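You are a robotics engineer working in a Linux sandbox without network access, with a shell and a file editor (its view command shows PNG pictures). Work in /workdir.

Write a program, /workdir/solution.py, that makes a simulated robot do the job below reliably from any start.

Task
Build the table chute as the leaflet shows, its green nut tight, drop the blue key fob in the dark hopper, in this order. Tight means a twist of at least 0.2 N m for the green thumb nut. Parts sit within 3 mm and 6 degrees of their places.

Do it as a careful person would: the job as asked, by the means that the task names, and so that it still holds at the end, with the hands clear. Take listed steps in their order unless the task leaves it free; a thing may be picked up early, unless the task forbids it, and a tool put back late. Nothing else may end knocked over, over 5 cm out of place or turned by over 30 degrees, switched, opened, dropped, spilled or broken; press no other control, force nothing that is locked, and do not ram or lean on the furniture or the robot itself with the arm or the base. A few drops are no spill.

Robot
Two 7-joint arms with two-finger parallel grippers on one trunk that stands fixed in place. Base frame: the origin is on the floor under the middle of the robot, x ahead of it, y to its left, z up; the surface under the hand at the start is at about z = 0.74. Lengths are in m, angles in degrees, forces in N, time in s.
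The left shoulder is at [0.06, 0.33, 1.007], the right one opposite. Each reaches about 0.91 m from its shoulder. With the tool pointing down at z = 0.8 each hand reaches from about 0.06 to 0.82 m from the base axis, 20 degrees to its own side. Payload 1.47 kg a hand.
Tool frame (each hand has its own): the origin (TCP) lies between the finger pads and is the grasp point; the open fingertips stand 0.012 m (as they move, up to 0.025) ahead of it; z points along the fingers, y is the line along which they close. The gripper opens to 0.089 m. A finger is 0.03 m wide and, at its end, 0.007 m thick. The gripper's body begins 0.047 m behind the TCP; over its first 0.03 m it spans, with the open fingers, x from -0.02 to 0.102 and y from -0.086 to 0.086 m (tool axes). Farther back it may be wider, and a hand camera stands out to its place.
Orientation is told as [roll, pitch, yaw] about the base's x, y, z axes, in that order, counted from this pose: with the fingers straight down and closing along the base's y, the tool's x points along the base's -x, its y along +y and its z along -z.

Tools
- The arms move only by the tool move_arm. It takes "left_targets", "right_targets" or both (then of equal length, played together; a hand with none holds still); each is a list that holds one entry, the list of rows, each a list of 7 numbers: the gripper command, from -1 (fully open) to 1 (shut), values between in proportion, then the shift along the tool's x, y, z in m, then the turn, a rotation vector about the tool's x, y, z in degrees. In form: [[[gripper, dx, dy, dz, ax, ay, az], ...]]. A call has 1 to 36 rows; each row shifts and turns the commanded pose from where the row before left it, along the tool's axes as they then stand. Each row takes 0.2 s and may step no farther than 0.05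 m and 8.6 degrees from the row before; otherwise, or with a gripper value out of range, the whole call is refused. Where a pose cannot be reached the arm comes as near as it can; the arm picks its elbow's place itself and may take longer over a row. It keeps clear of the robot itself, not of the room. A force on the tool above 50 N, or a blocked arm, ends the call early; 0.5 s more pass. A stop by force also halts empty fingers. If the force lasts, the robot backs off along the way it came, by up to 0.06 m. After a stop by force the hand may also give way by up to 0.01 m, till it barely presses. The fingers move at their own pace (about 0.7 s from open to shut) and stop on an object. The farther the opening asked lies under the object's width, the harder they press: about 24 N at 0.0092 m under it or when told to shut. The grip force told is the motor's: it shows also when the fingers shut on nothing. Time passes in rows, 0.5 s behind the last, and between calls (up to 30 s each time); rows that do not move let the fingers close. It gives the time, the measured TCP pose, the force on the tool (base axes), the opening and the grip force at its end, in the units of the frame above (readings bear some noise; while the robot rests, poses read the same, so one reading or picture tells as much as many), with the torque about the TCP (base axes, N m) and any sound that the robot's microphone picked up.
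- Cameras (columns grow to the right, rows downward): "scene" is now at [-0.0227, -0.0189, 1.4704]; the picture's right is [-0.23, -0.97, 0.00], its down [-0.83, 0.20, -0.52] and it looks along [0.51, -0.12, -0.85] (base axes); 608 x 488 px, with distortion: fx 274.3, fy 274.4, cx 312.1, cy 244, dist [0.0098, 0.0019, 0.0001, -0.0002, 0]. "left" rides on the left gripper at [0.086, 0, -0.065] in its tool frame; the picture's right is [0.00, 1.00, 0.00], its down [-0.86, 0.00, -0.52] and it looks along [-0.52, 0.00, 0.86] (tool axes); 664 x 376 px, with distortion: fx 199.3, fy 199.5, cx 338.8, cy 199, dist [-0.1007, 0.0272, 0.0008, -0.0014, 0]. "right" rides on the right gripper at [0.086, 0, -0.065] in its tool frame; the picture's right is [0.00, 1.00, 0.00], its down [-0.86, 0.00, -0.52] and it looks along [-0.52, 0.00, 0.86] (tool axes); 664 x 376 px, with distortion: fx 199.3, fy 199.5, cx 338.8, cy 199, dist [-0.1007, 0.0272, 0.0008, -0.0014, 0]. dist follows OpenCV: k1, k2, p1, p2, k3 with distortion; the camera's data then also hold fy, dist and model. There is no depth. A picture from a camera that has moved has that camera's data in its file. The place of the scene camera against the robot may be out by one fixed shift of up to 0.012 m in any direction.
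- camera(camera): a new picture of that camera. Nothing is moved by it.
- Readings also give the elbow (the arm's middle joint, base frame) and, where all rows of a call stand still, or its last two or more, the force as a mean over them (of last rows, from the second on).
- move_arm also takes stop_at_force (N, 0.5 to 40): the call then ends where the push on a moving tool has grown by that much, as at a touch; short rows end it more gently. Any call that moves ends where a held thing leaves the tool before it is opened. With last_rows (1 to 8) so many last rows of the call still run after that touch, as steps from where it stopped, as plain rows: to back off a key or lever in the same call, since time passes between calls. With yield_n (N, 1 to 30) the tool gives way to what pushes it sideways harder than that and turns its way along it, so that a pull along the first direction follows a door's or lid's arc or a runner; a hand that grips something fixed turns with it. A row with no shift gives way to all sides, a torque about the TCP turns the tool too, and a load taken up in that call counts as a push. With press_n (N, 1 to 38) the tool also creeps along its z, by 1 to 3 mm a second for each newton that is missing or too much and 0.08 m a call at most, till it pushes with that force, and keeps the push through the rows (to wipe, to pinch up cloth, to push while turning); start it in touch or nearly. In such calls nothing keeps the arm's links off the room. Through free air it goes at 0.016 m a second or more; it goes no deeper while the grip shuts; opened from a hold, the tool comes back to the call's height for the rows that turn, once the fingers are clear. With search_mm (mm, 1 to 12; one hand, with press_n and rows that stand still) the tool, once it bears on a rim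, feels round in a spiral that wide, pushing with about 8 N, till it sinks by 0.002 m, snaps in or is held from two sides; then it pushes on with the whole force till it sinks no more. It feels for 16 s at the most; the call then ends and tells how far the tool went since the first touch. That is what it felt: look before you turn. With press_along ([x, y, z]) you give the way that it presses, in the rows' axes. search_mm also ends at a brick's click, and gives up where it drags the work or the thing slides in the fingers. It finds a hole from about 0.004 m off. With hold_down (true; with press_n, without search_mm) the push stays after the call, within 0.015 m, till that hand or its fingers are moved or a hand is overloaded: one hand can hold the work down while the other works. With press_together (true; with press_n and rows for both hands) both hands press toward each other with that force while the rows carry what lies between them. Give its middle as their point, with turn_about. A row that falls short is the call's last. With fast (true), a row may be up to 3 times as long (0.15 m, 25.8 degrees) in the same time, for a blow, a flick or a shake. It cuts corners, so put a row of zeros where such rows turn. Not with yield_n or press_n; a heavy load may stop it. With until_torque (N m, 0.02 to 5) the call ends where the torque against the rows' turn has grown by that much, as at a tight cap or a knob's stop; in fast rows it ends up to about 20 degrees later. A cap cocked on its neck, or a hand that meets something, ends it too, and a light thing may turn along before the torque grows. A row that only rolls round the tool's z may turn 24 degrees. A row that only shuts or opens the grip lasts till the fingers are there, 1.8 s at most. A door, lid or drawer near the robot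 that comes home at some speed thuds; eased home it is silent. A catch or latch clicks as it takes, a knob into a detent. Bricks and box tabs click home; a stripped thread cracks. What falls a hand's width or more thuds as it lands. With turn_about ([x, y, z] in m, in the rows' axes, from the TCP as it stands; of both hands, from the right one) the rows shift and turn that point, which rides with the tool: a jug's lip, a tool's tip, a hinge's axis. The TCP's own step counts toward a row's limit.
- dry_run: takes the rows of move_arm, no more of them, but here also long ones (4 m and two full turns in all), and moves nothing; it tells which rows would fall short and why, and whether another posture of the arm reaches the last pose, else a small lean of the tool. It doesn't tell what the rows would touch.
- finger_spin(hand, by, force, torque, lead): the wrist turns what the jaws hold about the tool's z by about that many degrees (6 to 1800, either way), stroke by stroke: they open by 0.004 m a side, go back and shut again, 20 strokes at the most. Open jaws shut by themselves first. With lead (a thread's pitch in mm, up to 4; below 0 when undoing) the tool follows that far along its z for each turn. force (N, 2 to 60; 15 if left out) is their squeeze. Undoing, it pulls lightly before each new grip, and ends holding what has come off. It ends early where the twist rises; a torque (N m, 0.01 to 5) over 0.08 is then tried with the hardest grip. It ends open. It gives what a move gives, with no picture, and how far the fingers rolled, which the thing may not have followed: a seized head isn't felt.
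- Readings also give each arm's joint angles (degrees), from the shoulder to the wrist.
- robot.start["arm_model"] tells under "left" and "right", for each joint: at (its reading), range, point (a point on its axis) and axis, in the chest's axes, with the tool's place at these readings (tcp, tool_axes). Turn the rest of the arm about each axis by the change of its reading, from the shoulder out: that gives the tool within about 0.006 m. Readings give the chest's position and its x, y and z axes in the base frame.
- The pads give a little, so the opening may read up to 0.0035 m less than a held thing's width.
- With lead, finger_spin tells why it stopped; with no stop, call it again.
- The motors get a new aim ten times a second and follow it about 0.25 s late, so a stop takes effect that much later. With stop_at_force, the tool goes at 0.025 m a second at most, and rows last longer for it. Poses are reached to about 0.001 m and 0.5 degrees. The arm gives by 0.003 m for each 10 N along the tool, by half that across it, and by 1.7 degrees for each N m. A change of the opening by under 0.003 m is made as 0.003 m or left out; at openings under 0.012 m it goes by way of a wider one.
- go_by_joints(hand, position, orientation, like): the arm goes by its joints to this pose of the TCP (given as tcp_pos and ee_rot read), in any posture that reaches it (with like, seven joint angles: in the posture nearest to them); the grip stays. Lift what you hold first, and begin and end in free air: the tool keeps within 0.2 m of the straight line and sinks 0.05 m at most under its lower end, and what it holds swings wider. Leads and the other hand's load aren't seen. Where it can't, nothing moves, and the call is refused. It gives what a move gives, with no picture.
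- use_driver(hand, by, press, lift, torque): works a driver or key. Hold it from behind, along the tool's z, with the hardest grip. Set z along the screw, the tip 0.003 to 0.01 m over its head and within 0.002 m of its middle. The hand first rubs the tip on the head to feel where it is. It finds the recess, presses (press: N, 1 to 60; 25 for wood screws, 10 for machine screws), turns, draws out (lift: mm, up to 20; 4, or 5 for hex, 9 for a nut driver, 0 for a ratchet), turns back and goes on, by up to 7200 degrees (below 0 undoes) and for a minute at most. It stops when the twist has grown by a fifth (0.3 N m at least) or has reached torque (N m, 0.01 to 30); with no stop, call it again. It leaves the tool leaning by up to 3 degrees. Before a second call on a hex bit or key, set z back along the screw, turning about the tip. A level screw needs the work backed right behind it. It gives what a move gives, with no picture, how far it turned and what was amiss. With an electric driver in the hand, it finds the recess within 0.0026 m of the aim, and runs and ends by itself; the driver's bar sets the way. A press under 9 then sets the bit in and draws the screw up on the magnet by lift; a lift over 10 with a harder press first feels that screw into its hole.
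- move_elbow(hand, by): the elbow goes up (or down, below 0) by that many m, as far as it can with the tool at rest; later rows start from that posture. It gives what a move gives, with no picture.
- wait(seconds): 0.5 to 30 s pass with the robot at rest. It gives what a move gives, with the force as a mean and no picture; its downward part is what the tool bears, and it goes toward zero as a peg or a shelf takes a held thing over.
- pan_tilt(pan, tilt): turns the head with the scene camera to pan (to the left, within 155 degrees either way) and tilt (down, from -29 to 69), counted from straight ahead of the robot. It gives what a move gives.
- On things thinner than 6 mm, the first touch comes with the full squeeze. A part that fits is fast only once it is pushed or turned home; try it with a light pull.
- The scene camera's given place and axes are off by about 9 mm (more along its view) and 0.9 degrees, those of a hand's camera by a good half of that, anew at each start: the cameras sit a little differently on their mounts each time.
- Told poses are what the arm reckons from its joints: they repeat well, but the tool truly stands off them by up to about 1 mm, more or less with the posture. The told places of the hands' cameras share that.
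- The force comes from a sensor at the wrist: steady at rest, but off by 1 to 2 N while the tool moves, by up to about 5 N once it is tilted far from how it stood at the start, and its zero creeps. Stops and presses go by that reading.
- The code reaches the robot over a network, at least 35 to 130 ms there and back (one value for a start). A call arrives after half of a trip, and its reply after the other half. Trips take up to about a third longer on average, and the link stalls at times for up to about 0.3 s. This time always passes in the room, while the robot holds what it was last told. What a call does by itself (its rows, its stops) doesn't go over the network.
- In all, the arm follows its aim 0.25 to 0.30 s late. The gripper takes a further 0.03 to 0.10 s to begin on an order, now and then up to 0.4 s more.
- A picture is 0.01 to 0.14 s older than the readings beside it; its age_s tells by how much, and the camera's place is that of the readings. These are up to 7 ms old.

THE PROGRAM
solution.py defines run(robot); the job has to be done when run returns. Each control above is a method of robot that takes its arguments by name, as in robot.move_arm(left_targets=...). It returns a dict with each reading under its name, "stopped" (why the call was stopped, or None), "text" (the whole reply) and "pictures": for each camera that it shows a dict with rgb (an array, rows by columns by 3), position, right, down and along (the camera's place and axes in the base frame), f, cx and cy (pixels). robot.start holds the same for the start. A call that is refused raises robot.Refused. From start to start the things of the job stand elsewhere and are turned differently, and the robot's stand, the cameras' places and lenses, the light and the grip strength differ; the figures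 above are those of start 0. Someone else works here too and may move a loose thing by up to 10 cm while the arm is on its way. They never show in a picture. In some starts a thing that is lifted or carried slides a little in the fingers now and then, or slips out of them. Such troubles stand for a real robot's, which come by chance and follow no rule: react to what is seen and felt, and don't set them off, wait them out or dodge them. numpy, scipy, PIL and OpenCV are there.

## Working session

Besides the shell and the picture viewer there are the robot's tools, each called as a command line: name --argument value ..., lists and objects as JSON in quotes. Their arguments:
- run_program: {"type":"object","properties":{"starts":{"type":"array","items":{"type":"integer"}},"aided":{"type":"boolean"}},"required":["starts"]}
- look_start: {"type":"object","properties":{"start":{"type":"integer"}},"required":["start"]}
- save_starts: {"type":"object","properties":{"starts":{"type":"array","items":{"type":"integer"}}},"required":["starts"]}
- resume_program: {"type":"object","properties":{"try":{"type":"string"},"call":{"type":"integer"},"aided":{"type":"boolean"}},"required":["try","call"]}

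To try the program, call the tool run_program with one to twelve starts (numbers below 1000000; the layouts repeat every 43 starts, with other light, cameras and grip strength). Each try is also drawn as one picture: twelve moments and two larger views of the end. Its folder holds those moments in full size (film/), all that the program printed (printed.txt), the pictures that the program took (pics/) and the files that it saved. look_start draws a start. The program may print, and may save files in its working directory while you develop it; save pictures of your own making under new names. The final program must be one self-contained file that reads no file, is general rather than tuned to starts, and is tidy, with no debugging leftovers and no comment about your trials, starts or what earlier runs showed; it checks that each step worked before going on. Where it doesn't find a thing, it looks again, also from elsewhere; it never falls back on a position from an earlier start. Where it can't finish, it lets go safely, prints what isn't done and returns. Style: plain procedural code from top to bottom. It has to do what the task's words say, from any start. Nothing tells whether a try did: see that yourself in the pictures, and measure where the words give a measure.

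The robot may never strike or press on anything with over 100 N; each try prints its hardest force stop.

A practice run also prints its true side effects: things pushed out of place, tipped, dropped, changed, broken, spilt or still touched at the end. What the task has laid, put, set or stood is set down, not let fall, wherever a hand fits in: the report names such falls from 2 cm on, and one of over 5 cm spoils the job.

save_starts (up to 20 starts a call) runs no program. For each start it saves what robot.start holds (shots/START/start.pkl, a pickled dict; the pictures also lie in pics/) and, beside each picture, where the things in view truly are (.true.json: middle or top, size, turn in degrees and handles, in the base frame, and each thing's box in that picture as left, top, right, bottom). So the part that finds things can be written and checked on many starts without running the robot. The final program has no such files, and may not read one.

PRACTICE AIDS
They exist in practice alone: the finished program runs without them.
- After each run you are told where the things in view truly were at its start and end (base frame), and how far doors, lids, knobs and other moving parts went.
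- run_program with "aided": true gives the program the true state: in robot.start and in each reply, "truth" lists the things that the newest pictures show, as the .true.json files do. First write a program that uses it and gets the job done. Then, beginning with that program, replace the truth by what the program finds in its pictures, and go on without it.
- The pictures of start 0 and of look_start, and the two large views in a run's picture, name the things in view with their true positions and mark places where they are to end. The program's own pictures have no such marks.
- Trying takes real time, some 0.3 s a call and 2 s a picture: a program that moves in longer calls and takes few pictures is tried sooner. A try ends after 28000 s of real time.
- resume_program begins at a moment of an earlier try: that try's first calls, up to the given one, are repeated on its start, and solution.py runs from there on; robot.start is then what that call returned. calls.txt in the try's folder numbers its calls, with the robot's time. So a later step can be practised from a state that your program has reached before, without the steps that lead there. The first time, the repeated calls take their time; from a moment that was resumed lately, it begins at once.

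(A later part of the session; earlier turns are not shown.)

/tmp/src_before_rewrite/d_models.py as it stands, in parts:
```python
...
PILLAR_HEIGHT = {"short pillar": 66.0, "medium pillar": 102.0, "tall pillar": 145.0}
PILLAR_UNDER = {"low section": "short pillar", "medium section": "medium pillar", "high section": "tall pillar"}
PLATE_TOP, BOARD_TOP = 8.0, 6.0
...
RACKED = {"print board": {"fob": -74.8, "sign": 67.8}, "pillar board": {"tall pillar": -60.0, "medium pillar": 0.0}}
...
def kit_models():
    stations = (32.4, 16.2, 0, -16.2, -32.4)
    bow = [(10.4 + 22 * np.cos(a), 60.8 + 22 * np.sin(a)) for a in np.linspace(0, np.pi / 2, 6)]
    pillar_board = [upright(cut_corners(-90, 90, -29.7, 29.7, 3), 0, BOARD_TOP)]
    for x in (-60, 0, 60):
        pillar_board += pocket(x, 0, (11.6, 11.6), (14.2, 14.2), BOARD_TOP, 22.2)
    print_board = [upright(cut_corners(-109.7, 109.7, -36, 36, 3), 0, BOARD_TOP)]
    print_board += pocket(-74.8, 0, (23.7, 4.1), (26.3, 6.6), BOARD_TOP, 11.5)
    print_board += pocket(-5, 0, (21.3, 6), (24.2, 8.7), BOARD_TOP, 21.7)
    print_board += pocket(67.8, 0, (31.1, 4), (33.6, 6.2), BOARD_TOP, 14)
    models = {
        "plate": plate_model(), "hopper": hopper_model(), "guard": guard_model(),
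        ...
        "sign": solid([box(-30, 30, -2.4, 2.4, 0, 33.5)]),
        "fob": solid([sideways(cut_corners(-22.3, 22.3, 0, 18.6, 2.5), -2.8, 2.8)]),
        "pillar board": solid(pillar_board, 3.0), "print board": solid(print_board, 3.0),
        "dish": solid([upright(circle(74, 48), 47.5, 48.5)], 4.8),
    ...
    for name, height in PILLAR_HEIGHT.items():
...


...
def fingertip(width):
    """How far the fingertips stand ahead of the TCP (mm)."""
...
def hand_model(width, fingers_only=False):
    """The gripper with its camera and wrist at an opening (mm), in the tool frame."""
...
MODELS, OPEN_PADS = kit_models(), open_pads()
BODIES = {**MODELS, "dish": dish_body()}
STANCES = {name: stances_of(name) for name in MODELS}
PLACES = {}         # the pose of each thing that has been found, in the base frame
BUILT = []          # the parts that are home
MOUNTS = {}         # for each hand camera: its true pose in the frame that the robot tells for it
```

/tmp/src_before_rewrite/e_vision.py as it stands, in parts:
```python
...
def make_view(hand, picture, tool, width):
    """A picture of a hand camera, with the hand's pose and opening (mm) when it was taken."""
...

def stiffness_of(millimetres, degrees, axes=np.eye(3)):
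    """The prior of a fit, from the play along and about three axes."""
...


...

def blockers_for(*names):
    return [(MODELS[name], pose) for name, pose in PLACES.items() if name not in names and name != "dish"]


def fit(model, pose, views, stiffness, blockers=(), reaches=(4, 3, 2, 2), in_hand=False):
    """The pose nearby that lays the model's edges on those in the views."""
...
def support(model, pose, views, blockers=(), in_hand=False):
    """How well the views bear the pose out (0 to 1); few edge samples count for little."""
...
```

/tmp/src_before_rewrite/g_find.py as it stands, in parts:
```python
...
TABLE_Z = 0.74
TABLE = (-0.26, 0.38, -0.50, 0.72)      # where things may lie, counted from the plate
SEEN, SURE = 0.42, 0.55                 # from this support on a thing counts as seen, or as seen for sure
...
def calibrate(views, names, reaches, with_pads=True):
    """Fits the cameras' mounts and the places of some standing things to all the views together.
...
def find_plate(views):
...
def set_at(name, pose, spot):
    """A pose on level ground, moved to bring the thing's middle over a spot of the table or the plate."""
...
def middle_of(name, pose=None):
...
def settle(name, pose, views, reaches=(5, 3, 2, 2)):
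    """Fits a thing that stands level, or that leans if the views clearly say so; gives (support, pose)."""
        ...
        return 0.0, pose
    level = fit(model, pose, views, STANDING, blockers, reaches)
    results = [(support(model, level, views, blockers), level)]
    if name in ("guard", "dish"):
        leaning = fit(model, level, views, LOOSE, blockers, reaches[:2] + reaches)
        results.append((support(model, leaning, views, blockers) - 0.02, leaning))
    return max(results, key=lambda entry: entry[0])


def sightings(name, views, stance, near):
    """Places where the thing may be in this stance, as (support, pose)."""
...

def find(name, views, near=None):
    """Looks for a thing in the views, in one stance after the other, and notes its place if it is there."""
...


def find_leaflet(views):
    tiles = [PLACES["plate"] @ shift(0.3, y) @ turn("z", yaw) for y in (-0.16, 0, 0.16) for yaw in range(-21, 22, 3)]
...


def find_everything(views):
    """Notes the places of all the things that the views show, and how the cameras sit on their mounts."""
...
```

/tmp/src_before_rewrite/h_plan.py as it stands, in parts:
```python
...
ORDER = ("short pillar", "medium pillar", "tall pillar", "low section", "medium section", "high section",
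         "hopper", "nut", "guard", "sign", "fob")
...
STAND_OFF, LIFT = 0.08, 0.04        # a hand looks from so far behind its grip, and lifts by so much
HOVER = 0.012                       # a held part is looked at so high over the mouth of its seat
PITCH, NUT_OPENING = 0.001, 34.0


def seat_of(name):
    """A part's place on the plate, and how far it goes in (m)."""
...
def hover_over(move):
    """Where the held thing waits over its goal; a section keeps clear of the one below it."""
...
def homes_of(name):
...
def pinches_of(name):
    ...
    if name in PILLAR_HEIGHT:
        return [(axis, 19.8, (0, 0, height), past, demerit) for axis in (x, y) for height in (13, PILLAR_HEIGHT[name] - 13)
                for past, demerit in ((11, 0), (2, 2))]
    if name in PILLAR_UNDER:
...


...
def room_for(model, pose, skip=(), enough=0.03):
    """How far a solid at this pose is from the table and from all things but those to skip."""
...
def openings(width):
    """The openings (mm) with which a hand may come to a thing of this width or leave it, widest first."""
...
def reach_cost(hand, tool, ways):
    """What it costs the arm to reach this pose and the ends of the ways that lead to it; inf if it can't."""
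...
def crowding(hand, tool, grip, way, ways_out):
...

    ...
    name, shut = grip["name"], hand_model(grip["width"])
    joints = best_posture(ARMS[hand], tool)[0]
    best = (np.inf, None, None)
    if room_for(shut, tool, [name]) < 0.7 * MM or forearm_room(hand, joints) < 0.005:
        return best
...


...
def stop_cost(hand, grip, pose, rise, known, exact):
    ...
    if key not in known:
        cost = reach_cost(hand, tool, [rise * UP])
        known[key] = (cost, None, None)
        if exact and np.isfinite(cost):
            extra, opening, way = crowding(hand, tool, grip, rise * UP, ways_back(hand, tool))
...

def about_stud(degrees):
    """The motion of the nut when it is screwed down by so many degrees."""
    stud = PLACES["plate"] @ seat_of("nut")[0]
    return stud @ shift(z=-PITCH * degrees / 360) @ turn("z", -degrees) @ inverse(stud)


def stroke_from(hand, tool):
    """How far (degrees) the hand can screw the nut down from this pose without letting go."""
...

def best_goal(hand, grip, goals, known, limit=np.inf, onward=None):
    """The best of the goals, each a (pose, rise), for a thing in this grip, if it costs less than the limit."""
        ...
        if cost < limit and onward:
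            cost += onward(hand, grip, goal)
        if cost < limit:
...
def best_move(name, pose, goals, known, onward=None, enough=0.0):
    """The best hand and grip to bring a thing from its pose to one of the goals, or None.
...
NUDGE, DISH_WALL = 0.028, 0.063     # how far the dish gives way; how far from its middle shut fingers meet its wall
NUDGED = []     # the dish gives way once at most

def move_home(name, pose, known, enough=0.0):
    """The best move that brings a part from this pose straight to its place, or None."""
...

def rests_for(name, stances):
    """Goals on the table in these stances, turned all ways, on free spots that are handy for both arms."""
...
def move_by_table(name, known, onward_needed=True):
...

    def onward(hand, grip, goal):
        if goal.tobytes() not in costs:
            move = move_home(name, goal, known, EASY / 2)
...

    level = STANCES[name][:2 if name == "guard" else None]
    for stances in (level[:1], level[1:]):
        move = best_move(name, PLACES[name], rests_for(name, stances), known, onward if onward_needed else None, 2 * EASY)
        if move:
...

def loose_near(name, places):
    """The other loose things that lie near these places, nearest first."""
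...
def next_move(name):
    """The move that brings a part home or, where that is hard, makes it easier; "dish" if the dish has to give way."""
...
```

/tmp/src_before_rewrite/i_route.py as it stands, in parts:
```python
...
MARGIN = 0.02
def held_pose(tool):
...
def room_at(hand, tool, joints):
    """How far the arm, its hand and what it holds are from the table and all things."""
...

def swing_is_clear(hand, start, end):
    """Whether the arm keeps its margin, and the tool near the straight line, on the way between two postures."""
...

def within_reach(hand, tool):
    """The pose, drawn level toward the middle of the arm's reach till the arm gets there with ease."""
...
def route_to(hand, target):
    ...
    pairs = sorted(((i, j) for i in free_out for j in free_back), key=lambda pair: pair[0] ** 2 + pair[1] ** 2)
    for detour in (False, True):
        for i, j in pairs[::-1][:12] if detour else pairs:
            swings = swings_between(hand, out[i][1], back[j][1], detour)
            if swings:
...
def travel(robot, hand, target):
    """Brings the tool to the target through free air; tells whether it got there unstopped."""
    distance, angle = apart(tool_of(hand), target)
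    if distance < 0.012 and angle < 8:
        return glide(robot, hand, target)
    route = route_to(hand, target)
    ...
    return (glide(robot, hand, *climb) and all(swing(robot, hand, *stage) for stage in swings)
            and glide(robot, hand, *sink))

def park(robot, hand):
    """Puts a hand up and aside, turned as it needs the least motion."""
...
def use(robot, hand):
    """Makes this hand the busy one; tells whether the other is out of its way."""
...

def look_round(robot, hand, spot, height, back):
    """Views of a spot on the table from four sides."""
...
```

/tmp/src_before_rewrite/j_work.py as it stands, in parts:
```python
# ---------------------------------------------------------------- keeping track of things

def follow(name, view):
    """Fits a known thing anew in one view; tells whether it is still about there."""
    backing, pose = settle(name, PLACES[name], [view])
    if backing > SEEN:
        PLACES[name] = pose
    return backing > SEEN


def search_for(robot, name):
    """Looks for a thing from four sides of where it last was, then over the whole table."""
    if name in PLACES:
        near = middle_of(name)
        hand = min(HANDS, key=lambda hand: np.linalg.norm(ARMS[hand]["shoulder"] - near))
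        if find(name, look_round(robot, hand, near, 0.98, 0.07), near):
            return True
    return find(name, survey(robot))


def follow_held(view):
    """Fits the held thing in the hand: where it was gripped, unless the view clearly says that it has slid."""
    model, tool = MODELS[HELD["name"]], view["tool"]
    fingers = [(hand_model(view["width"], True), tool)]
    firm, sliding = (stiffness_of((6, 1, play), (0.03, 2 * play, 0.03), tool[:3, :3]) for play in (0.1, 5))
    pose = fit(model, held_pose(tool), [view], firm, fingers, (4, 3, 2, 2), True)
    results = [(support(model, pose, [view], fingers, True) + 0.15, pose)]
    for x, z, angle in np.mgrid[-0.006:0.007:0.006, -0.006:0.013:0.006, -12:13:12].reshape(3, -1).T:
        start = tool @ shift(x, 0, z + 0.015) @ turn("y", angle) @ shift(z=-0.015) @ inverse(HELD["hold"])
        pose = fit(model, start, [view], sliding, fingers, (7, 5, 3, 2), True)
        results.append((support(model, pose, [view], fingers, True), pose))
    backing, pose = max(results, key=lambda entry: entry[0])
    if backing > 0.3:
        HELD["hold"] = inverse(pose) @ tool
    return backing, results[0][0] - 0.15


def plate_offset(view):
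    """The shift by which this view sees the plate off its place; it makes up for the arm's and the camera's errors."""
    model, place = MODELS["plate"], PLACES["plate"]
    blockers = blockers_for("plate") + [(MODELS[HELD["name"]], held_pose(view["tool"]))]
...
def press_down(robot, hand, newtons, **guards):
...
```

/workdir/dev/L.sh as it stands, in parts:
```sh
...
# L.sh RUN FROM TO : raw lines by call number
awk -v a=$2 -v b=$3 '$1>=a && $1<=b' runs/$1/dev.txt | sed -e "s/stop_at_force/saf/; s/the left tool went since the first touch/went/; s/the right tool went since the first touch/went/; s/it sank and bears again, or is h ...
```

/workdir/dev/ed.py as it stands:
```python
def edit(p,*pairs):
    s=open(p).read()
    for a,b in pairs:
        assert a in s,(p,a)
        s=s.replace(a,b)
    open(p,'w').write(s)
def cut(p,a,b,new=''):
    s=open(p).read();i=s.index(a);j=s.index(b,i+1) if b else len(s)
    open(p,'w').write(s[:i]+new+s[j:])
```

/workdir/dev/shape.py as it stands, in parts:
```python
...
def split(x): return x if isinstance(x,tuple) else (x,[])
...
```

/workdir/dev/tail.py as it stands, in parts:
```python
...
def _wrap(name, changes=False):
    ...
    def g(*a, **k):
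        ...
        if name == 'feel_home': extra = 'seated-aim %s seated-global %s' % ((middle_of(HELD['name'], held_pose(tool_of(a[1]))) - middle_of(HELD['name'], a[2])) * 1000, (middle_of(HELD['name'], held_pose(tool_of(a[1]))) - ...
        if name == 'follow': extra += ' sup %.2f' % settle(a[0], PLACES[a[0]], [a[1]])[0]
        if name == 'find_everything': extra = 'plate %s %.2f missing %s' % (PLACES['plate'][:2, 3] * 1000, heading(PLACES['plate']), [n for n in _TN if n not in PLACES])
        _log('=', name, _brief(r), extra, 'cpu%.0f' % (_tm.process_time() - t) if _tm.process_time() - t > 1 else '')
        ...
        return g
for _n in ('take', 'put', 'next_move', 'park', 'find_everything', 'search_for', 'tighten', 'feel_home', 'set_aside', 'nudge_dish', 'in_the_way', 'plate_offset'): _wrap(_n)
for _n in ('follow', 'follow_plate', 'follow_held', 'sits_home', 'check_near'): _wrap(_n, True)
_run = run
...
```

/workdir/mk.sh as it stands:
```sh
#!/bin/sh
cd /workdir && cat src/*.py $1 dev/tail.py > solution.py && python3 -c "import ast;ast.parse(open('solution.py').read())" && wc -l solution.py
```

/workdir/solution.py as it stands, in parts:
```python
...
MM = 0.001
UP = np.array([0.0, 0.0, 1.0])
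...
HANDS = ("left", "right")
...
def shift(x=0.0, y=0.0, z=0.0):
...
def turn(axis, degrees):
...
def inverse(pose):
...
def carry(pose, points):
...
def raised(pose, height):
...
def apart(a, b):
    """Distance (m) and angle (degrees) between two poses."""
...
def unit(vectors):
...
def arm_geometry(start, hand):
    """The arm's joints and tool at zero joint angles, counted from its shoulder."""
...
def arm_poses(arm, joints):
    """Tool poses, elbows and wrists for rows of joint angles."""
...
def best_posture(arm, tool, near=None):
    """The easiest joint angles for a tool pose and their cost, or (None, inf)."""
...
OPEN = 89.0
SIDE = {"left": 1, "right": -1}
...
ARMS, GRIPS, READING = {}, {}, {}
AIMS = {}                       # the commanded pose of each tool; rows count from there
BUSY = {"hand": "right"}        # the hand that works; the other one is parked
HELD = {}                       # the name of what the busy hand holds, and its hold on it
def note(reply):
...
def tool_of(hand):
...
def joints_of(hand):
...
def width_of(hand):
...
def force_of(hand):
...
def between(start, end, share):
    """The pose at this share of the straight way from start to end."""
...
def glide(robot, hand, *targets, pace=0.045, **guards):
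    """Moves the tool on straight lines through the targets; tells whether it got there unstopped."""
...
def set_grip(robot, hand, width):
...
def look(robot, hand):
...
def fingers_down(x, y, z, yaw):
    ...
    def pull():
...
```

resume_program --try "010_start0" --call 198 --aided true

```text
start 0: the program ran to its end; ended at 532 s after 90 calls; force stops 0; side effects: slide nut is still touched; picture: runs/015_start0/film.png
truly, at the start (base frame, m): short pillar middle [0.64, -0.029, 0.773], turned -172.0 degrees; low slide section middle [0.41, 0.066, 0.774], turned -104.0 degrees; medium pillar middle [0.566, 0.216, 0.797], turned -105.0 degrees; medium slide section middle [0.424, 0.231, 0.777], turned -56.0 degrees; tall pillar middle [0.582, 0.274, 0.818], turned -105.0 degrees; high-walled slide section middle [0.285, 0.005, 0.781], turned -28.0 degrees; dark hopper middle [0.401, -0.534, 0.762], turned 5.0 degrees; green sign middle [0.282, -0.47, 0.763], turned -92.0 degrees; orange dish guard middle [0.289, -0.225, 0.745], turned 165.0 degrees; green thumb nut middle [0.316, -0.61, 0.747], turned -75.0 degrees; blue key fob middle [0.289, -0.327, 0.755], turned -92.0 degrees; dark hopper top [0.403, -0.562, 0.754], turned 5.0 degrees; clear dish middle [0.44, -0.266, 0.772], turned -90.0 degrees; print board middle [0.285, -0.402, 0.751], turned -92.0 degrees
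truly, at the end (base frame, m): short pillar middle [0.44, -0.171, 0.781], turned 90.0 degrees; low slide section middle [0.441, -0.178, 0.834], turned -90.0 degrees; medium pillar middle [0.44, -0.104, 0.799], turned 90.0 degrees; medium slide section middle [0.441, -0.111, 0.873], turned -90.0 degrees; tall pillar middle [0.44, -0.037, 0.82], turned 180.0 degrees; high-walled slide section middle [0.44, -0.042, 0.92], turned -90.0 degrees; dark hopper middle [0.468, -0.038, 0.984], turned -90.0 degrees; green sign middle [0.282, -0.47, 0.763], turned -92.0 degrees; orange dish guard middle [0.289, -0.225, 0.745], turned 165.0 degrees; green thumb nut middle [0.522, -0.038, 0.989], turned 91.0 degrees; blue key fob middle [0.289, -0.327, 0.755], turned -92.0 degrees; dark hopper top [0.44, -0.038, 0.975], turned -90.0 degrees; clear dish middle [0.44, -0.266, 0.772], turned -90.0 degrees; pillar board middle [0.566, 0.216, 0.751], turned -105.0 degrees; chute leaflet middle [0.744, -0.348, 0.873], turned -88.0 degrees
off 5 touch 9.5 [ 6. -1.  8.] t0 | FREE6.2 | 20:FREE5.7 [ 6. -1.  8.] t0 | 45:FREE5.7 [ 6. -1.  8.] t0 | 90:FREE5.6 [ 6. -1.  9.] t0 | 180:FREE5.7 [ 6. -1.  9.] t1 | undone FREE6.2
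off 3.5 touch 9.8 [4. 0. 8.] t0 | FREE5.7 | 20:FREE6.1 [5. 0. 9.] t0 | 45:FREE5.8 [4. 0. 9.] t1 | 90:FREE5.8 [4. 0. 8.] t1 | 180:FREE6.0 [4. 0. 9.] t1 | undone FREE6.1
off 2.5 touch 9.7 [ 3. -1.  8.] t0 | FREE6.3 | 20:FREE6.2 [ 3. -1.  8.] t0 | 45:FREE6.3 [ 3. -1.  8.] t0 | 90:FREE6.2 [ 3. -1.  9.] t0 | 180:FREE5.9 [ 3. -1.  9.] t0 | undone FREE6.2
off 1.5 touch 9.8 [3. 0. 8.] t0 | FREE5.5 | 20:FREE6.0 [ 3. -1.  9.] t0 | 45:FREE5.8 [ 3. -2.  9.] t0 | 90:FREE5.8 [ 2. -3.  9.] t0 | 180:FREE5.6 [-1. -2.  9.] t0 | undone FREE6.2
off 0 touch 7.2 [0. 0. 6.] t0 | held0.0 | 20:held0.0 [0. 0. 6.] t0 | undone FREE6.2
```

```bash
cd /workdir && python3 - <<'E'
import sys;sys.path.insert(0,'dev')
from ed import *
open('src/j_work.py','w').write('''# ---------------------------------------------------------------- keeping track of things

def follow(name, views, least=SEEN):
    """Fits a known thing anew; tells whether it is still about there."""
    backing, pose = settle(name, PLACES[name], views)
    if backing > least:
        PLACES[name] = pose
    return backing > least


def find_again(name, views, near=None):
    """Looks for a thing where it last was, in its rack and then on the table."""
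    guesses = [PLACES[name]] if name in PLACES else []
    for board, racked in RACKED.items():
        if name in racked and (board in PLACES and follow(board, views) or find_board(board, views)):
            guesses.append(PLACES[board] @ shift(racked[name] * MM, 0, BOARD_TOP * MM))
    return find(name, views, near, guesses)


def search_for(robot, name):
    """Looks for a thing from four sides of where it last was, then over the whole table, lower each time."""
    if name in PLACES:
        near = middle_of(name)
        if find_again(name, look_round(robot, nearest_hand(near), near, 0.96, 0.07), near):
            return True
    return any(find_again(name, survey(robot, *plan)) for plan in SURVEYS[1:])


def has_slid(view):
    """Fits the held thing in the hand; tells whether it clearly sits otherwise than it was gripped."""
    model, tool, gripped = MODELS[HELD["name"]], view["tool"], held_pose(view["tool"])
    fingers = [(hand_model(view["width"], True), tool)]
    pinch = tool @ shift(z=(fingertip(view["width"]) - 10) * MM)
    lever = pinch[:3, 3] - carry(gripped, model["middle"])
    firm = fit(model, gripped, [view], stiffness_of((6, 1, 0.1), (0.03, 0.2, 0.03), tool[:3, :3]), fingers, in_hand=True)
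    sliding, results = stiffness_of((0.6, 0.3, 1.5), (0.03, 2, 0.03), tool[:3, :3], lever), []
    for drop, angle in np.mgrid[0:0.017:0.004, -24:25:8].reshape(2, -1).T:
        start = raised(pinch @ turn("y", angle) @ inverse(pinch) @ gripped, -drop)
        pose = fit(model, start, [view], sliding, fingers, (6, 4, 3, 2), True)
        results.append((support(model, pose, [view], fingers, True), pose))
    backing, slid = max(results, key=lambda entry: entry[0])
    moved = np.linalg.norm(carry(slid, model["corners"]) - carry(firm, model["corners"]), axis=1).max()
    clear = moved > 0.0025 and backing > max(support(model, firm, [view], fingers, True) + 0.13, 0.35)
    HELD["hold"] = inverse(slid if clear else between(gripped, firm, 0.4)) @ tool
    return clear


def plate_offset(view):
    """The shift by which this view sees the plate off its place; it makes up for the arm's and the camera's errors."""
    model, place = MODELS["plate"], PLACES["plate"]
    blockers = blockers_for("plate") + [(MODELS[HELD["name"]], held_pose(view["tool"]))]
    pose = fit(model, place, [view], stiffness_of((1, 1, 0.01), (0.005, 0.005, 0.005)), blockers)
    return pose @ inverse(place)


def sits_home(name, views):
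    """Whether the views show a part in its place."""
    backing, pose = settle(name, PLACES[name], views, (4, 3, 2))
    return (backing > 0.33 and np.linalg.norm(middle_of(name, pose) - middle_of(name)) < 0.003
            and apart(pose, PLACES[name])[1] < 5)


# ---------------------------------------------------------------- taking

def still_held(robot, move):
    """Whether the fingers, shut anew, stand on the thing. If they don't, it has fallen somewhere under the hand."""
    hand = move["hand"]
    set_grip(robot, hand, 0)
    if abs(width_of(hand) - move["width"]) < min(4, 0.6 * move["width"]):
        return True
    if HELD:
        PLACES[move["name"]] = set_at(move["name"], STANCES[move["name"]][0], tool_of(hand)[:3, 3])
        HELD.clear()
    return False


def let_go(robot, hand, opening, way):
    glide(robot, hand, tool_of(hand))
    set_grip(robot, hand, opening)
    glide(robot, hand, shift(*way) @ AIMS[hand], stop_at_force=8)


def take(robot, move):
    """Comes to a thing with two looks, grips it and lifts it. Tells "held", "lost" or "again" for a new plan."""
    name, hand, (opening, way) = move["name"], move["hand"], move["coming"]
    planned = PLACES[name]
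    tool = planned @ move["hold"]
    if use(robot, hand):
        set_grip(robot, hand, opening)
    if BUSY["hand"] != hand or not travel(robot, hand, shift(*way) @ tool):
        FAILED.append((hand, tool))
        return "again"
    for share, least in ((0.5, SEEN), (0, 0.3)):
        if not follow(name, [look(robot, hand)], least):
            FAILED.append((hand, tool))
            return "lost"
        if np.linalg.norm(middle_of(name) - middle_of(name, planned)) > 0.005 or apart(planned, PLACES[name])[1] > 7:
            return "again"
        tool = PLACES[name] @ move["hold"]
        reached = glide(robot, hand, shift(*way * (share + 0.4)) @ tool, shift(*way * share) @ tool, stop_at_force=5)
        if not reached:
            break
    if not (reached and still_held(robot, move)):
        FAILED.append((hand, tool))
        let_go(robot, hand, opening, way)
        return "lost"
    HELD.update(name=name, hold=move["hold"])
    del PLACES[name]
    glide(robot, hand, raised(tool, LIFT), stop_at_force=15)
    return "held" if still_held(robot, move) else "lost"


# ---------------------------------------------------------------- putting

def height_over(hand, goal):
    return middle_of(HELD["name"], held_pose(tool_of(hand)))[2] - middle_of(HELD["name"], goal)[2]


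def touch_down(robot, hand, goal, depth):
    """Lowers the held thing, slowly from just above the mouth of its seat on, till it touches."""
    tool = goal @ HELD["hold"]
    if glide(robot, hand, raised(tool, depth + 0.006), stop_at_force=4):
        glide(robot, hand, raised(tool, -0.006), pace=0.003, stop_at_force=4)


def feel_home(robot, hand, goal, depth, reach):
    """Lowers the held part and feels round for its seat if it stands on the rim; tells whether it is in."""
    touch_down(robot, hand, goal, depth)
    if height_over(hand, goal) > 0.003:
        press_down(robot, hand, 7)
    if height_over(hand, goal) > 0.003:
        press_down(robot, hand, 12, search_mm=reach)
    if height_over(hand, goal) < depth - 0.005:
        press_down(robot, hand, 14)
    return abs(height_over(hand, goal)) < 0.003


def thread_holds(robot, hand):
    """Whether the held nut resists a light pull."""
    start = tool_of(hand)
    holds = not glide(robot, hand, raised(start, 0.005), pace=0.002, stop_at_force=3)
    glide(robot, hand, start, pace=0.002, stop_at_force=4)
    return holds


def start_thread(robot, hand, goal, depth, reach):
    """Sets the nut on the stud's tip and feels round if need be; tells whether the thread has taken it."""
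    touch_down(robot, hand, goal, depth)
    if thread_holds(robot, hand):
        return True
    press_down(robot, hand, 8, search_mm=reach)
    return thread_holds(robot, hand)


def twist_on(hand, axis):
    """The torque (N m) about an upright axis that works against screwing down."""
    return READING[hand + "_moment"][2] + np.cross(tool_of(hand)[:3, 3] - axis, force_of(hand))[2]


def tighten(robot, move):
    """Screws the nut down stroke by stroke, and once it is snug in small steps; tells whether it is home and tight."""
    hand, home = move["hand"], move["goal"] @ HELD["hold"]
    stroke, start = stroke_from(hand, home), AIMS[hand]
    axis, turned, snug = middle_of("nut", held_pose(start)), 0, False
    while turned < 12 * 360:
        if snug:
            zero, twists = twist_on(hand, axis), [0]
            set_grip(robot, hand, 0)
            while max(twists) < 1.3 * TIGHT and 3 * len(twists) <= min(stroke, 45):
                glide(robot, hand, screwed(axis, 3 * len(twists)) @ start)
                twists.append(twist_on(hand, axis) - zero)
            if max(twists) > 1.08 * TIGHT:
                return turned > 4 * 360
        set_grip(robot, hand, 0)
        poses = [screwed(axis, degrees) @ start for degrees in np.arange(0, stroke + 1, 7.5)]
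        poses = poses[1 + 6 * snug:] or poses[-1:]
        snug = not glide(robot, hand, *poses, until_torque=0.7 * TIGHT)
        degrees = apart(start, tool_of(hand))[1]
        set_grip(robot, hand, NUT_OPENING)
        turned += max(degrees, 15)
        start = raised(start, max(-PITCH * degrees / 360, home[2, 3] - start[2, 3]))
        glide(robot, hand, *[screwed(axis, back) @ start for back in np.linspace(degrees, 0, int(degrees / 7.5) + 2)])
    return False


def lower(robot, move, view, reach):
    """Brings the held thing down to its goal from where it hovers; tells whether it is there."""
    name, hand = move["name"], move["hand"]
    if not move["home"]:
        touch_down(robot, hand, move["goal"], 0.004)
        return height_over(hand, move["goal"]) < 0.012
    goal, depth = plate_offset(view) @ move["goal"], seat_of(name)[1]
    if name == "fob":
        glide(robot, hand, raised(goal, depth) @ HELD["hold"], goal @ HELD["hold"], stop_at_force=4)
        return height_over(hand, goal) < depth / 2
    return (start_thread if name == "nut" else feel_home)(robot, hand, goal, depth, reach)


def carry_to_goal(robot, move):
    """Brings the held thing to its goal, or else to a rest on the table; gives the move that ended there, or None."""
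    hand, misses = move["hand"], 0
    for _ in range(9):
        arrived = travel(robot, hand, hover_over(move) @ HELD["hold"])
        if not still_held(robot, move):
            return None
        if not arrived:
            glide(robot, hand, raised(tool_of(hand), 0.015), stop_at_force=10)
        view = look(robot, hand)
        if not has_slid(view):
            if arrived and lower(robot, move, view, 3 + 2 * misses):
                return move
            if arrived:
                glide(robot, hand, raised(tool_of(hand), move["rise"] - height_over(hand, move["goal"])), stop_at_force=15)
            misses += 1
            FAILED.append((hand, move["goal"] @ HELD["hold"]))
        move = goal_for_held(move, misses < 3)
        if move is None:
            break
    return None


def put(robot, move):
    """Seats the held thing or sets it down, lets go and looks at it. Tells "home", "again", "lost" or "stuck"."""
    name, hand = move["name"], move["hand"]
    ended = carry_to_goal(robot, move)
    if ended is None:
        if HELD:
            glide(robot, hand, raised(tool_of(hand), TABLE_Z - tool_of(hand)[2, 3]), stop_at_force=4)
            PLACES[name] = held_pose(tool_of(hand))
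            HELD.clear()
            let_go(robot, hand, openings(move["width"])[1], STAND_OFF * UP)
        return "lost"
    tight = name != "nut" or not ended["home"] or tighten(robot, ended)
    PLACES[name] = ended["goal"]
    HELD.clear()
    let_go(robot, hand, *ended["going"])
    if not ended["home"]:
        return "again"
    if not tight:
        return "stuck"
    if name == "fob":
        del PLACES[name]
        return "home"
    if sits_home(name, [look(robot, hand)]) or sits_home(name, look_round(robot, hand, middle_of(name), 0.96, 0.07)):
        return "home"
    return "stuck" if name == "nut" else "lost"


def nudge_dish(robot, name):
    """Slides the dish a little away from where a part lies or belongs, with shut fingers against its inner wall."""
    NUDGED.append(name)
    dish = PLACES["dish"]
    ends = [middle_of(name), middle_of(name, homes_of(name)[0])]
    away = unit(min(((middle_of("dish") - end) * (1, 1, 0) for end in ends), key=np.linalg.norm))
    ways = [turn("z", yaw)[:3, :3] @ away for yaw in (0, 20, -20, 40, -40)]
    way = max(ways, key=lambda way: room_for(BODIES["dish"], shift(*way * NUDGE) @ dish, ["dish", "plate", "table"], 0.005))
    x, y, z = middle_of("dish") + way * 0.035 + (0, 0, fingertip(0) * MM - 0.024)
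    tools = [fingers_down(x, y, z, np.degrees(np.arctan2(way[1], way[0])) + side) for side in (90, -90)]
    options = [(reach_cost(hand, tool, [STAND_OFF * UP, way * 0.06]), hand, tool) for hand in HANDS for tool in tools
               if min(room_for(hand_model(0), raised(tool, height), ["dish"]) for height in (0, 0.04, STAND_OFF)) > 0.004]
    cost, hand, tool = min(options, key=lambda entry: entry[0], default=(np.inf, None, None))
    if np.isfinite(cost) and use(robot, hand):
        set_grip(robot, hand, 0)
        if not travel(robot, hand, raised(tool, STAND_OFF)):
            return
        if glide(robot, hand, tool, stop_at_force=4):
            glide(robot, hand, shift(*way * (DISH_WALL - 0.035 + NUDGE)) @ tool, stop_at_force=10)
            pushed = (tool_of(hand) - tool)[:3, 3] @ way - (DISH_WALL - 0.035)
            PLACES["dish"] = shift(*way * max(pushed, 0)) @ dish
            glide(robot, hand, shift(*way * -0.015) @ tool_of(hand))
        glide(robot, hand, raised(tool_of(hand), STAND_OFF), stop_at_force=8)
        follow("dish", [look(robot, hand)])


# ---------------------------------------------------------------- the job

def build(robot, name):
    """Brings one part home; tells whether that worked."""
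    lost = None if name in PLACES else name
    FAILED.clear()
    for _ in range(14):
        if lost and not search_for(robot, lost) and lost == name:
            return False
        move, lost = next_move(name), None
        if move is None:
            return False
        if move == "dish":
            nudge_dish(robot, name)
            continue
        state = take(robot, move)
        if state == "held":
            state = put(robot, move)
        if state in ("home", "stuck"):
            return state == "home"
        if state == "lost":
            lost = move["name"]
    return False


def take_stock(robot):
    """Finds all things, from afar first and then with close views of the plate, and again while a part is missing."""
    views = [make_view(hand, robot.start["pictures"][hand], tool_of(hand), width_of(hand)) for hand in HANDS]
    find_plate(views)
    use(robot, "left")
    views += survey(robot, *SURVEYS[0])
    find_plate(views)
    calibrate(views, ["plate"], (6, 6, 5, 4, 3, 2), False)
    calibrate(views, ["plate"], (5, 4, 3, 2))
    find_leaflet(views)
    find_the_rest(views)
    for hand in sorted(HANDS, key=lambda hand: hand != BUSY["hand"]):
        views += look_round(robot, hand, carry(PLACES["plate"], np.array([-0.02, 0.08, 0])), 0.89, 0.03)
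    calibrate(views, ["plate"], (3, 2, 2))
    find_the_rest(views)
    for plan in SURVEYS[1:]:
        if any(name not in PLACES for name in ORDER):
            views += survey(robot, *plan)
            find_the_rest(views)


def run(robot):
    note(robot.start)
    for hand in HANDS:
        ARMS[hand], AIMS[hand] = arm_geometry(robot.start, hand), tool_of(hand)
        GRIPS[hand], MOUNTS[hand] = OPEN, np.eye(4)
    take_stock(robot)
    for name in ORDER:
        if not build(robot, name):
            print("Not done:", ", ".join(ORDER[ORDER.index(name):]))
            break
        BUILT.append(name)
    park(robot, BUSY["hand"])
''')
f='src/g_find.py'
cut(f,'def find(name','def find_leaflet','''def find(name, views, near=None, guesses=()):
    """Looks for a thing at the guessed poses, then in one stance after the other; notes its place if it is there."""
    PLACES.pop(name, None)
    rivals = [other for other in PILLAR_UNDER if name in PILLAR_UNDER and other != name and other not in PLACES]
    best, place = max([(SEEN, None)] + [settle(name, pose, views) for pose in guesses], key=lambda entry: entry[0])
    for k, stance in enumerate(STANCES[name]):
        if best > SURE and (name != "guard" or k == 0):
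            break
        for backing, pose in sorted(sightings(name, views, stance, near), key=lambda entry: -entry[0]):
            if backing > best and all(settle(other, pose, views)[0] < backing for other in rivals):
                best, place = backing, pose
    if place is not None:
        PLACES[name] = place
    return place is not None


def find_board(board, views):
    """Finds a board by its outline with its racks full."""
    known = {name: PLACES.pop(name) for name in (board, *RACKED[board]) if name in PLACES}
    found = find("full " + board, views)
    PLACES.update(known)
    if found:
        PLACES[board] = PLACES.pop("full " + board)
    return found


''')
cut(f,'def find_everything',None,'''def find_the_rest(views):
    """Notes the places of the things that are still missing, and refines all places and the cameras' mounts."""
    for board, racked in RACKED.items():
        if board not in PLACES and find_board(board, views):
            for name, x in racked.items():
                backing, pose = settle(name, PLACES[board] @ shift(x * MM, 0, BOARD_TOP * MM), views, (2,))
                if backing > 0.35:
                    PLACES[name] = pose
    for name in ("guard", "nut", "hopper", "high section", "medium section", "low section", "dish", "sign", "fob",
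                 "tall pillar", "medium pillar", "short pillar"):
        if name not in PLACES:
            find(name, views)
    calibrate(views, [name for name in PLACES if name not in ("dish", "guard", "leaflet")], (3, 2, 2))


''')
edit(f,('''    level = fit(model, pose, views, STANDING, blockers, reaches)
    results = [(support(model, level, views, blockers), level)]
    if name in ("guard", "dish"):
        leaning = fit(model, level, views, LOOSE, blockers, reaches[:2] + reaches)
        results.append((support(model, leaning, views, blockers) - 0.02, leaning))
''','''    level = fit(model, pose, views, ROUND if name in ("nut", "dish") else STANDING, blockers, reaches)
    results = [(support(model, level, views, blockers), level)]
    doubt = 0.02 if name in ("guard", "dish") else 0.15
    if name in ("guard", "dish") or 0.2 < results[0][0] < SURE and len(views) > 2:
        leaning = fit(model, level, views, LOOSE, blockers, reaches[:2] + reaches)
        results.append((support(model, leaning, views, blockers) - doubt, leaning))
'''))
f='src/e_vision.py'
cut(f,'def stiffness_of','def blockers_for','''def stiffness_of(millimetres, degrees, axes=np.eye(3), lever=np.zeros(3)):
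    """The prior of a fit, from the play along and about three axes at a point that far from the thing's middle."""
    frame = np.kron(np.eye(2), axes.T)
    frame[:3, 3:] = axes.T @ np.cross(np.eye(3), lever).T
    return frame.T @ np.diag(1 / np.r_[np.array(millimetres) * MM, np.radians(degrees)] ** 2) @ frame


STANDING = stiffness_of((20, 20, 0.01), (0.005, 0.005, 20))
ROUND = stiffness_of((20, 20, 0.01), (0.005, 0.005, 0.005))
LOOSE = stiffness_of((20, 20, 8), (8, 8, 20))


''')
edit('src/d_models.py',('-2.8, 2.8)]),\n        "pillar board"','-2.8, 2.8)], 1.2),\n        "pillar board"'))
f='src/h_plan.py'
edit(f,('PITCH, NUT_OPENING = 0.001, 34.0\n','PITCH, NUT_OPENING, TIGHT = 0.001, 35.0, 0.2\nFAILED = []                         # the hands and tool poses with which this step has gone wrong\n'),
('''(0, 0, height), past, demerit) for axis in (x, y) for height in (13, PILLAR_HEIGHT[name] - 13)
                for past, demerit in ((11, 0), (2, 2))]''','''(0, 0, height), past, demerit) for end, past, demerit in ((20, 17, 0), (13, 11, 0.7), (13, 2, 2.5))
                for height in (end, PILLAR_HEIGHT[name] - end) for axis in (x, y)]'''),
('''        cost = reach_cost(hand, tool, [rise * UP])
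        known''','''        cost = reach_cost(hand, tool, [rise * UP])
        cost += 3 * sum(hand == other and np.less(apart(tool, failed), (0.015, 25)).all() for other, failed in FAILED)
        known'''),
('''def about_stud(degrees):
    """The motion of the nut when it is screwed down by so many degrees."""
    stud = PLACES["plate"] @ seat_of("nut")[0]
    return stud @ shift(z=-PITCH * degrees / 360) @ turn("z", -degrees) @ inverse(stud)
''','''def screwed(axis, degrees):
    """The motion of the nut when it is screwed down by so many degrees about the upright through a point."""
    return shift(*axis) @ shift(z=-PITCH * degrees / 360) @ turn("z", -degrees) @ shift(*-axis)
'''),
('''    joints = best_posture(ARMS[hand], tool)[0]
    for degrees in range(0, 180, 15):
        turned = about_stud(degrees + 15) @ tool''','''    joints, axis = best_posture(ARMS[hand], tool)[0], homes_of("nut")[0][:3, 3]
    for degrees in range(0, 180, 15):
        turned = screwed(axis, degrees + 15) @ tool'''),
('''def best_goal(hand''','''def screwing_cost(hand, grip, goal, known):
    tool = goal @ grip["hold"]
    key = (hand, np.round(tool * 1e4).astype(int).tobytes())
    if key not in known:
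        known[key] = stroke_from(hand, tool)
    return 180 / known[key] if known[key] >= 30 else np.inf


def best_goal(hand'''),
('cost += onward(hand, grip, goal)','cost += onward(hand, grip, goal, known)'),
('    def onward(hand, grip, goal):\n        if goal.tobytes() not in costs:','    def onward(hand, grip, goal, known):\n        if goal.tobytes() not in costs:'),
('''    level = STANCES[name][:2 if name == "guard" else None]
    for stances in (level[:1], level[1:]):
        move =''','''    for stances in level_stances(name):
        move ='''),
('def rests_for(','''def level_stances(name):
    """A thing's usual stance on the bare table, and its other ones."""
    return STANCES[name][:1], STANCES[name][1:2 if name == "guard" else None]


def rests_for('''),
('def loose_near(','''def goal_for_held(move, keep):
    """Plans anew for the held thing: to the same end if that is to be kept and can be reached, else to a rest."""
    name, hand, grip = move["name"], move["hand"], {**move, "hold": HELD["hold"]}
    best = None
    if keep and move["home"]:
        best = best_goal(hand, grip, home_goals(name), {}, onward=screwing_cost if name == "nut" else None)
    elif keep:
        best = best_goal(hand, grip, [(move["goal"], move["rise"])], {})
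    for stances in level_stances(name):
        best = best or best_goal(hand, {**grip, "home": False}, rests_for(name, stances), {})
    return best


def loose_near('''))
cut(f,'def move_home(','def level_stances','''def home_goals(name):
    return [(home, seat_of(name)[1] + HOVER) for home in homes_of(name)]


def move_home(name, pose, known, enough=0.0):
    """The best move that brings a part from this pose straight to its place, or None."""
    move = best_move(name, pose, home_goals(name), known, screwing_cost if name == "nut" else None, enough)
    return move and {**move, "home": True}


''')
f='src/i_route.py'
cut(f,'def swing_is_clear','def within_reach','''def swing_is_clear(hand, start, end, leeway):
    """Whether the arm keeps its margin on the way between two postures, and the tool its leeway from the straight line."""
    path = np.linspace(start, end, int(np.abs(end - start).max() / 2.5) + 2)
    tools = arm_poses(ARMS[hand], path)[0]
    places = tools[:, :3, 3]
    line = np.linspace(places[0], places[-1], 30)
    if (places[:, 2].min() < min(places[0, 2], places[-1, 2]) - leeway
            or np.linalg.norm(places[:, None] - line, axis=2).min(axis=1).max() > 0.13 + leeway):
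        return False
    coarse_first = sorted(range(len(path)), key=lambda k: (k not in (0, len(path) - 1), k % 5))
    return all(room_at(hand, tools[k], path[k]) >= MARGIN for k in coarse_first)


def swings_between(hand, start, end, detour, leeway):
    """Clear swings from one posture to another as (pose, joints), straight or by way of a high pose; else None."""
    arm = ARMS[hand]
    last = (arm_poses(arm, end)[0][0], end)
    if not detour:
        return [last] if swing_is_clear(hand, start, end, leeway) else None
    halfway = (start + end) / 2
    for height in (1.1, 1.2, 1.28):
        tool = arm_poses(arm, halfway)[0][0]
        tool = within_reach(hand, raised(tool, max(height - tool[2, 3], 0)))
        joints = best_posture(arm, tool, halfway)[0]
        if joints is not None and swing_is_clear(hand, start, joints, leeway) and swing_is_clear(hand, joints, end, leeway):
            return [(tool, joints), last]
    return None


''')
edit(f,('''    for detour in (False, True):
''','''    for detour, leeway in ((False, 0.04), (True, 0.04), (False, 0.25), (True, 0.25)):
'''),('back[j][1], detour)','back[j][1], detour, leeway)'),
('''    if distance < 0.012 and angle < 8:
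        return glide(robot, hand, target)''','''    if distance < 0.012 and angle < 8:
        return glide(robot, hand, target, stop_at_force=6)'''),
('''            and glide(robot, hand, *sink))''','''            and glide(robot, hand, *sink[:-1]) and glide(robot, hand, *sink[-1:], stop_at_force=6))'''))
cut(f,'def look_round',None,'''SURVEYS = (((0.225,), 1.08, 0.10, 0), ((0.12, 0.36), 1.0, 0.07, 40), ((0.08, 0.25, 0.42), 0.95, 0.04, 20))


def nearest_hand(spot):
    return min(HANDS, key=lambda hand: np.linalg.norm(ARMS[hand]["shoulder"] - spot))


def look_round(robot, hand, spot, height, back, twist=0):
    """Views of a spot on the table from four sides."""
    views = []
    if use(robot, hand):
        set_grip(robot, hand, OPEN)
        bearing = np.degrees(np.arctan2(*(spot - ARMS[hand]["shoulder"])[1::-1])) + twist
        turns = (50, 135, 225, 310) if SIDE[hand] * joints_of(hand)[6] < 0 else (310, 225, 135, 50)
        for degrees in turns:
            tool = fingers_down(*spot[:2], height, bearing + SIDE[hand] * degrees) @ shift(x=back)
            while room_for(hand_model(OPEN), within_reach(hand, tool)) < MARGIN and tool[2, 3] < 1.15:
                tool = raised(tool, 0.03)
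            if travel(robot, hand, within_reach(hand, tool)):
                views.append(look(robot, hand))
    return views


def survey(robot, distances, height, back, twist):
    """Views of the whole table, each half by the hand on its side, at these distances from the plate's middle."""
    views = []
    for hand in sorted(HANDS, key=lambda hand: hand != BUSY["hand"]):
        for distance in distances:
            spot = carry(PLACES["plate"], np.array([0.03, 0.075 + SIDE[hand] * distance, 0]))
            views += look_round(robot, hand, spot, height, back, twist)
    return views


''')
edit('dev/tail.py',("'find_everything'","'take_stock'"),("('follow', 'follow_plate', 'follow_held', 'sits_home', 'check_near')","('follow', 'has_slid', 'sits_home')"),
("settle(a[0], PLACES[a[0]], [a[1]])[0]","settle(a[0], PLACES[a[0]], a[1])[0]"),("'set_aside',","'goal_for_held', 'start_thread', 'find_again', 'find_the_rest',"),
("        if name == 'follow': extra","        if name == 'find_the_rest': extra = str([n for n in _TN if n not in PLACES])\n        if name in ('follow', 'sits_home'): extra"))
E
grep -n "def run" -B3 -A3 runs/010_start0/solution.py | head -0; ./mk.sh; python3 -m pyflakes solution.py 2>&1 | head
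```

```text
1925 solution.py
python3.13: No module named pyflakes
```

```bash
cd /workdir && python3 - <<'E'
import sys;sys.path.insert(0,'dev')
from ed import *
f='src/j_work.py'
cut(f,'def tighten(','def lower(','''def tighten(robot, move):
    """Screws the nut down stroke by stroke, and once it is snug in small steps; tells whether it is home and tight."""
    hand, home = move["hand"], move["goal"] @ HELD["hold"]
    stroke, start = stroke_from(hand, home), AIMS[hand]
    axis, turned, snug = middle_of("nut", held_pose(start)), 0, False
    while turned < 12 * 360:
        zero, twist = twist_on(hand, axis), 0
        set_grip(robot, hand, 0)
        if snug:
            for degrees in range(3, min(stroke, 45) + 1, 3):
                glide(robot, hand, screwed(axis, degrees) @ start)
                twist = max(twist, twist_on(hand, axis) - zero)
                if twist > 1.3 * TIGHT:
                    break
            if twist > 1.05 * TIGHT:
                return turned > 4 * 360
            snug = False
        else:
            poses = [screwed(axis, degrees) @ start for degrees in np.arange(7.5, stroke + 1, 7.5)]
            snug = not glide(robot, hand, *poses, until_torque=0.7 * TIGHT)
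        degrees = apart(start, tool_of(hand))[1]
        turned += degrees
        set_grip(robot, hand, NUT_OPENING)
        start = raised(start, max(-PITCH * degrees / 360, home[2, 3] - start[2, 3]))
        glide(robot, hand, *[screwed(axis, back) @ start for back in np.linspace(degrees, 0, int(degrees / 7.5) + 2)])
    return False


''')
edit(f,('''    hand, misses = move["hand"], 0
''','''    hand, misses, slid = move["hand"], 0, False
'''),('''        if not has_slid(view):
''','''        slid = has_slid(view) and not slid
        if not slid:
'''))
E
./mk.sh; time python3 dev/r1.py
```

```text
1928 solution.py
0
  nut: r c4.7 w27 tilt 0/0 cam 102/165 open 47/47 | 0/1/0 | 1/1/1 t9 180
  guard: r c5.8 w58 tilt 23/60 cam 75/90 open 78/78 | 2/1/4 | 2/1/2 t8 
  sign: r c9.0 w5 tilt 10/10 cam 87/-45 open 25/25 TABLE [0.27 0.01 0.74] | 0/1/0 | 2/1/6 t24 
  sign: r c4.8 w60 tilt 20/20 cam 45/-180 open 80/80 | 0/1/0 | 4/1/6 t4 
  fob: r c4.0 w6 tilt 0/0 cam -93/-90 open 26/18 | 5/1/0 | 0/1/2 t1 
4
  short pillar: r c1.7 w20 tilt 10/10 cam 11/-90 open 40/40 | 0/1/0 | 0/1/2 t5 
  nut: r c3.7 w27 tilt 0/0 cam -65/165 open 47/47 | 0/1/1 | 2/1/1 t5 180
  guard: r c5.4 w58 tilt 32/50 cam 6/90 open 78/78 | 0/1/0 | 0/1/2 t3 
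  sign: l c6.0 w60 tilt 20/20 cam 178/180 open 80/80 | 0/1/0 | 0/1/4 t6 
7
  short pillar NONE t18
  nut: r c5.5 w27 tilt 10/10 cam 104/45 open 47/47 | 0/1/0 | 1/1/1 t8 105
  guard: r c5.0 w58 tilt 42/40 cam -144/-90 open 78/78 | 0/1/0 | 2/1/3 t3 
  sign: r c6.4 w60 tilt 20/20 cam -168/-180 open 80/80 | 0/1/0 | 1/1/7 t5 
9
  nut: r c8.4 w27 tilt 30/30 cam -27/45 open 47/47 | 1/1/0 | 0/1/1 t23 75
  guard: r c5.1 w58 tilt 18/60 cam 2/-90 open 78/78 | 1/1/0 | 1/1/2 t4 
  dish t35
  sign: r c5.2 w60 tilt 20/20 cam -174/-180 open 80/80 | 0/1/0 | 0/1/7 t3 
  fob: r c6.1 w6 tilt 0/0 cam 96/-0 open 26/26 TABLE [0.45 0.12 0.74] | 1/1/0 | 3/1/5 t2 multiprocessing.pool.RemoteTraceback: 
"""
Traceback (most recent call last):
  File "/workdir/dev/r1.py", line 12, in one
    t=time.time();P=PLACES[n];m=next_move(n);t=time.time()-t
                    ~~~~~~^^^
KeyError: 'short pillar'
"""

The above exception was the direct cause of the following exception:

Traceback (most recent call last):
  File "/workdir/dev/r1.py", line 27, in <module>
    pmap(one,[int(a) for a in sys.argv[1:]] or SS)
    ~~~~^^^^^^^^^^^^^^^^^^^^^^^^^^^^^^^^^^^^^^^^^^
  File "<string>", line 37, in pmap
KeyError: 'short pillar'

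real	2m20.041s
user	4m36.871s
sys	0m0.136s
```

```bash
cd /workdir && cat > dev/sum.py <<'E'
"sum.py RUNPREFIX : the notable lines of the runs' logs"
import sys,glob,re
for d in sorted(glob.glob('runs/%s*'%sys.argv[1]),key=lambda d:int(re.sub(r'\D','',d.split('start')[1]))):
    L=open(d+'/dev.txt').read().split('\n');o=[];miss=[];tw=''
    for k,l in enumerate(L):
        s=re.sub(r'\s+',' ',l).strip();w=s.split(' ');t=' '.join(w[:1]+w[2:]).replace("'",'')
        m=re.search(r'= feel_home (\w+) seated-aim \[ ?(\S+) (\S+) ',s)
        if m: miss.append('%.1f'%(float(m[2])**2+float(m[3])**2)**.5+('' if m[1]=='True' else '!'))
        if '= tighten' in s: tw='nut %s M%s'%(w[4],re.search(r' M(\S+)',L[k-1])[1] if ' M' in L[k-1] else '?')
        if (re.search(r'#SLID|#MOVED|REFUSED|Traceback|Error|= (take|put) (again|lost|stuck)|= (has_slid) True|= (feel_home|start_thread|sits_home|follow|park|find_again|search_for) False|= search_for|= nudge|= next_move None|= goal_for_held|TABLE.*cpu|left the|blocked|above 50|too high',s)
            or '= find_the_rest' in s and '[]' not in s or 'sound' in s or ('touch' in s and re.search(r"force': (5|6|8|10|15)\}",s))):
            if '#MOVED' in s and re.search(r'fob|nut',s) and k>len(L)-40: continue
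            o.append('  '+t[:int(sys.argv[2]) if len(sys.argv)>2 else 150])
    print(d[5:],'calls',L[-2].split()[0],'t',L[-2].split()[1],'aim',' '.join(miss),tw);print('\n'.join(o[:24]+(['  ...']+o[-4:] if len(o)>24 else [])))
E
./mk.sh
```

```text
1928 solution.py
```

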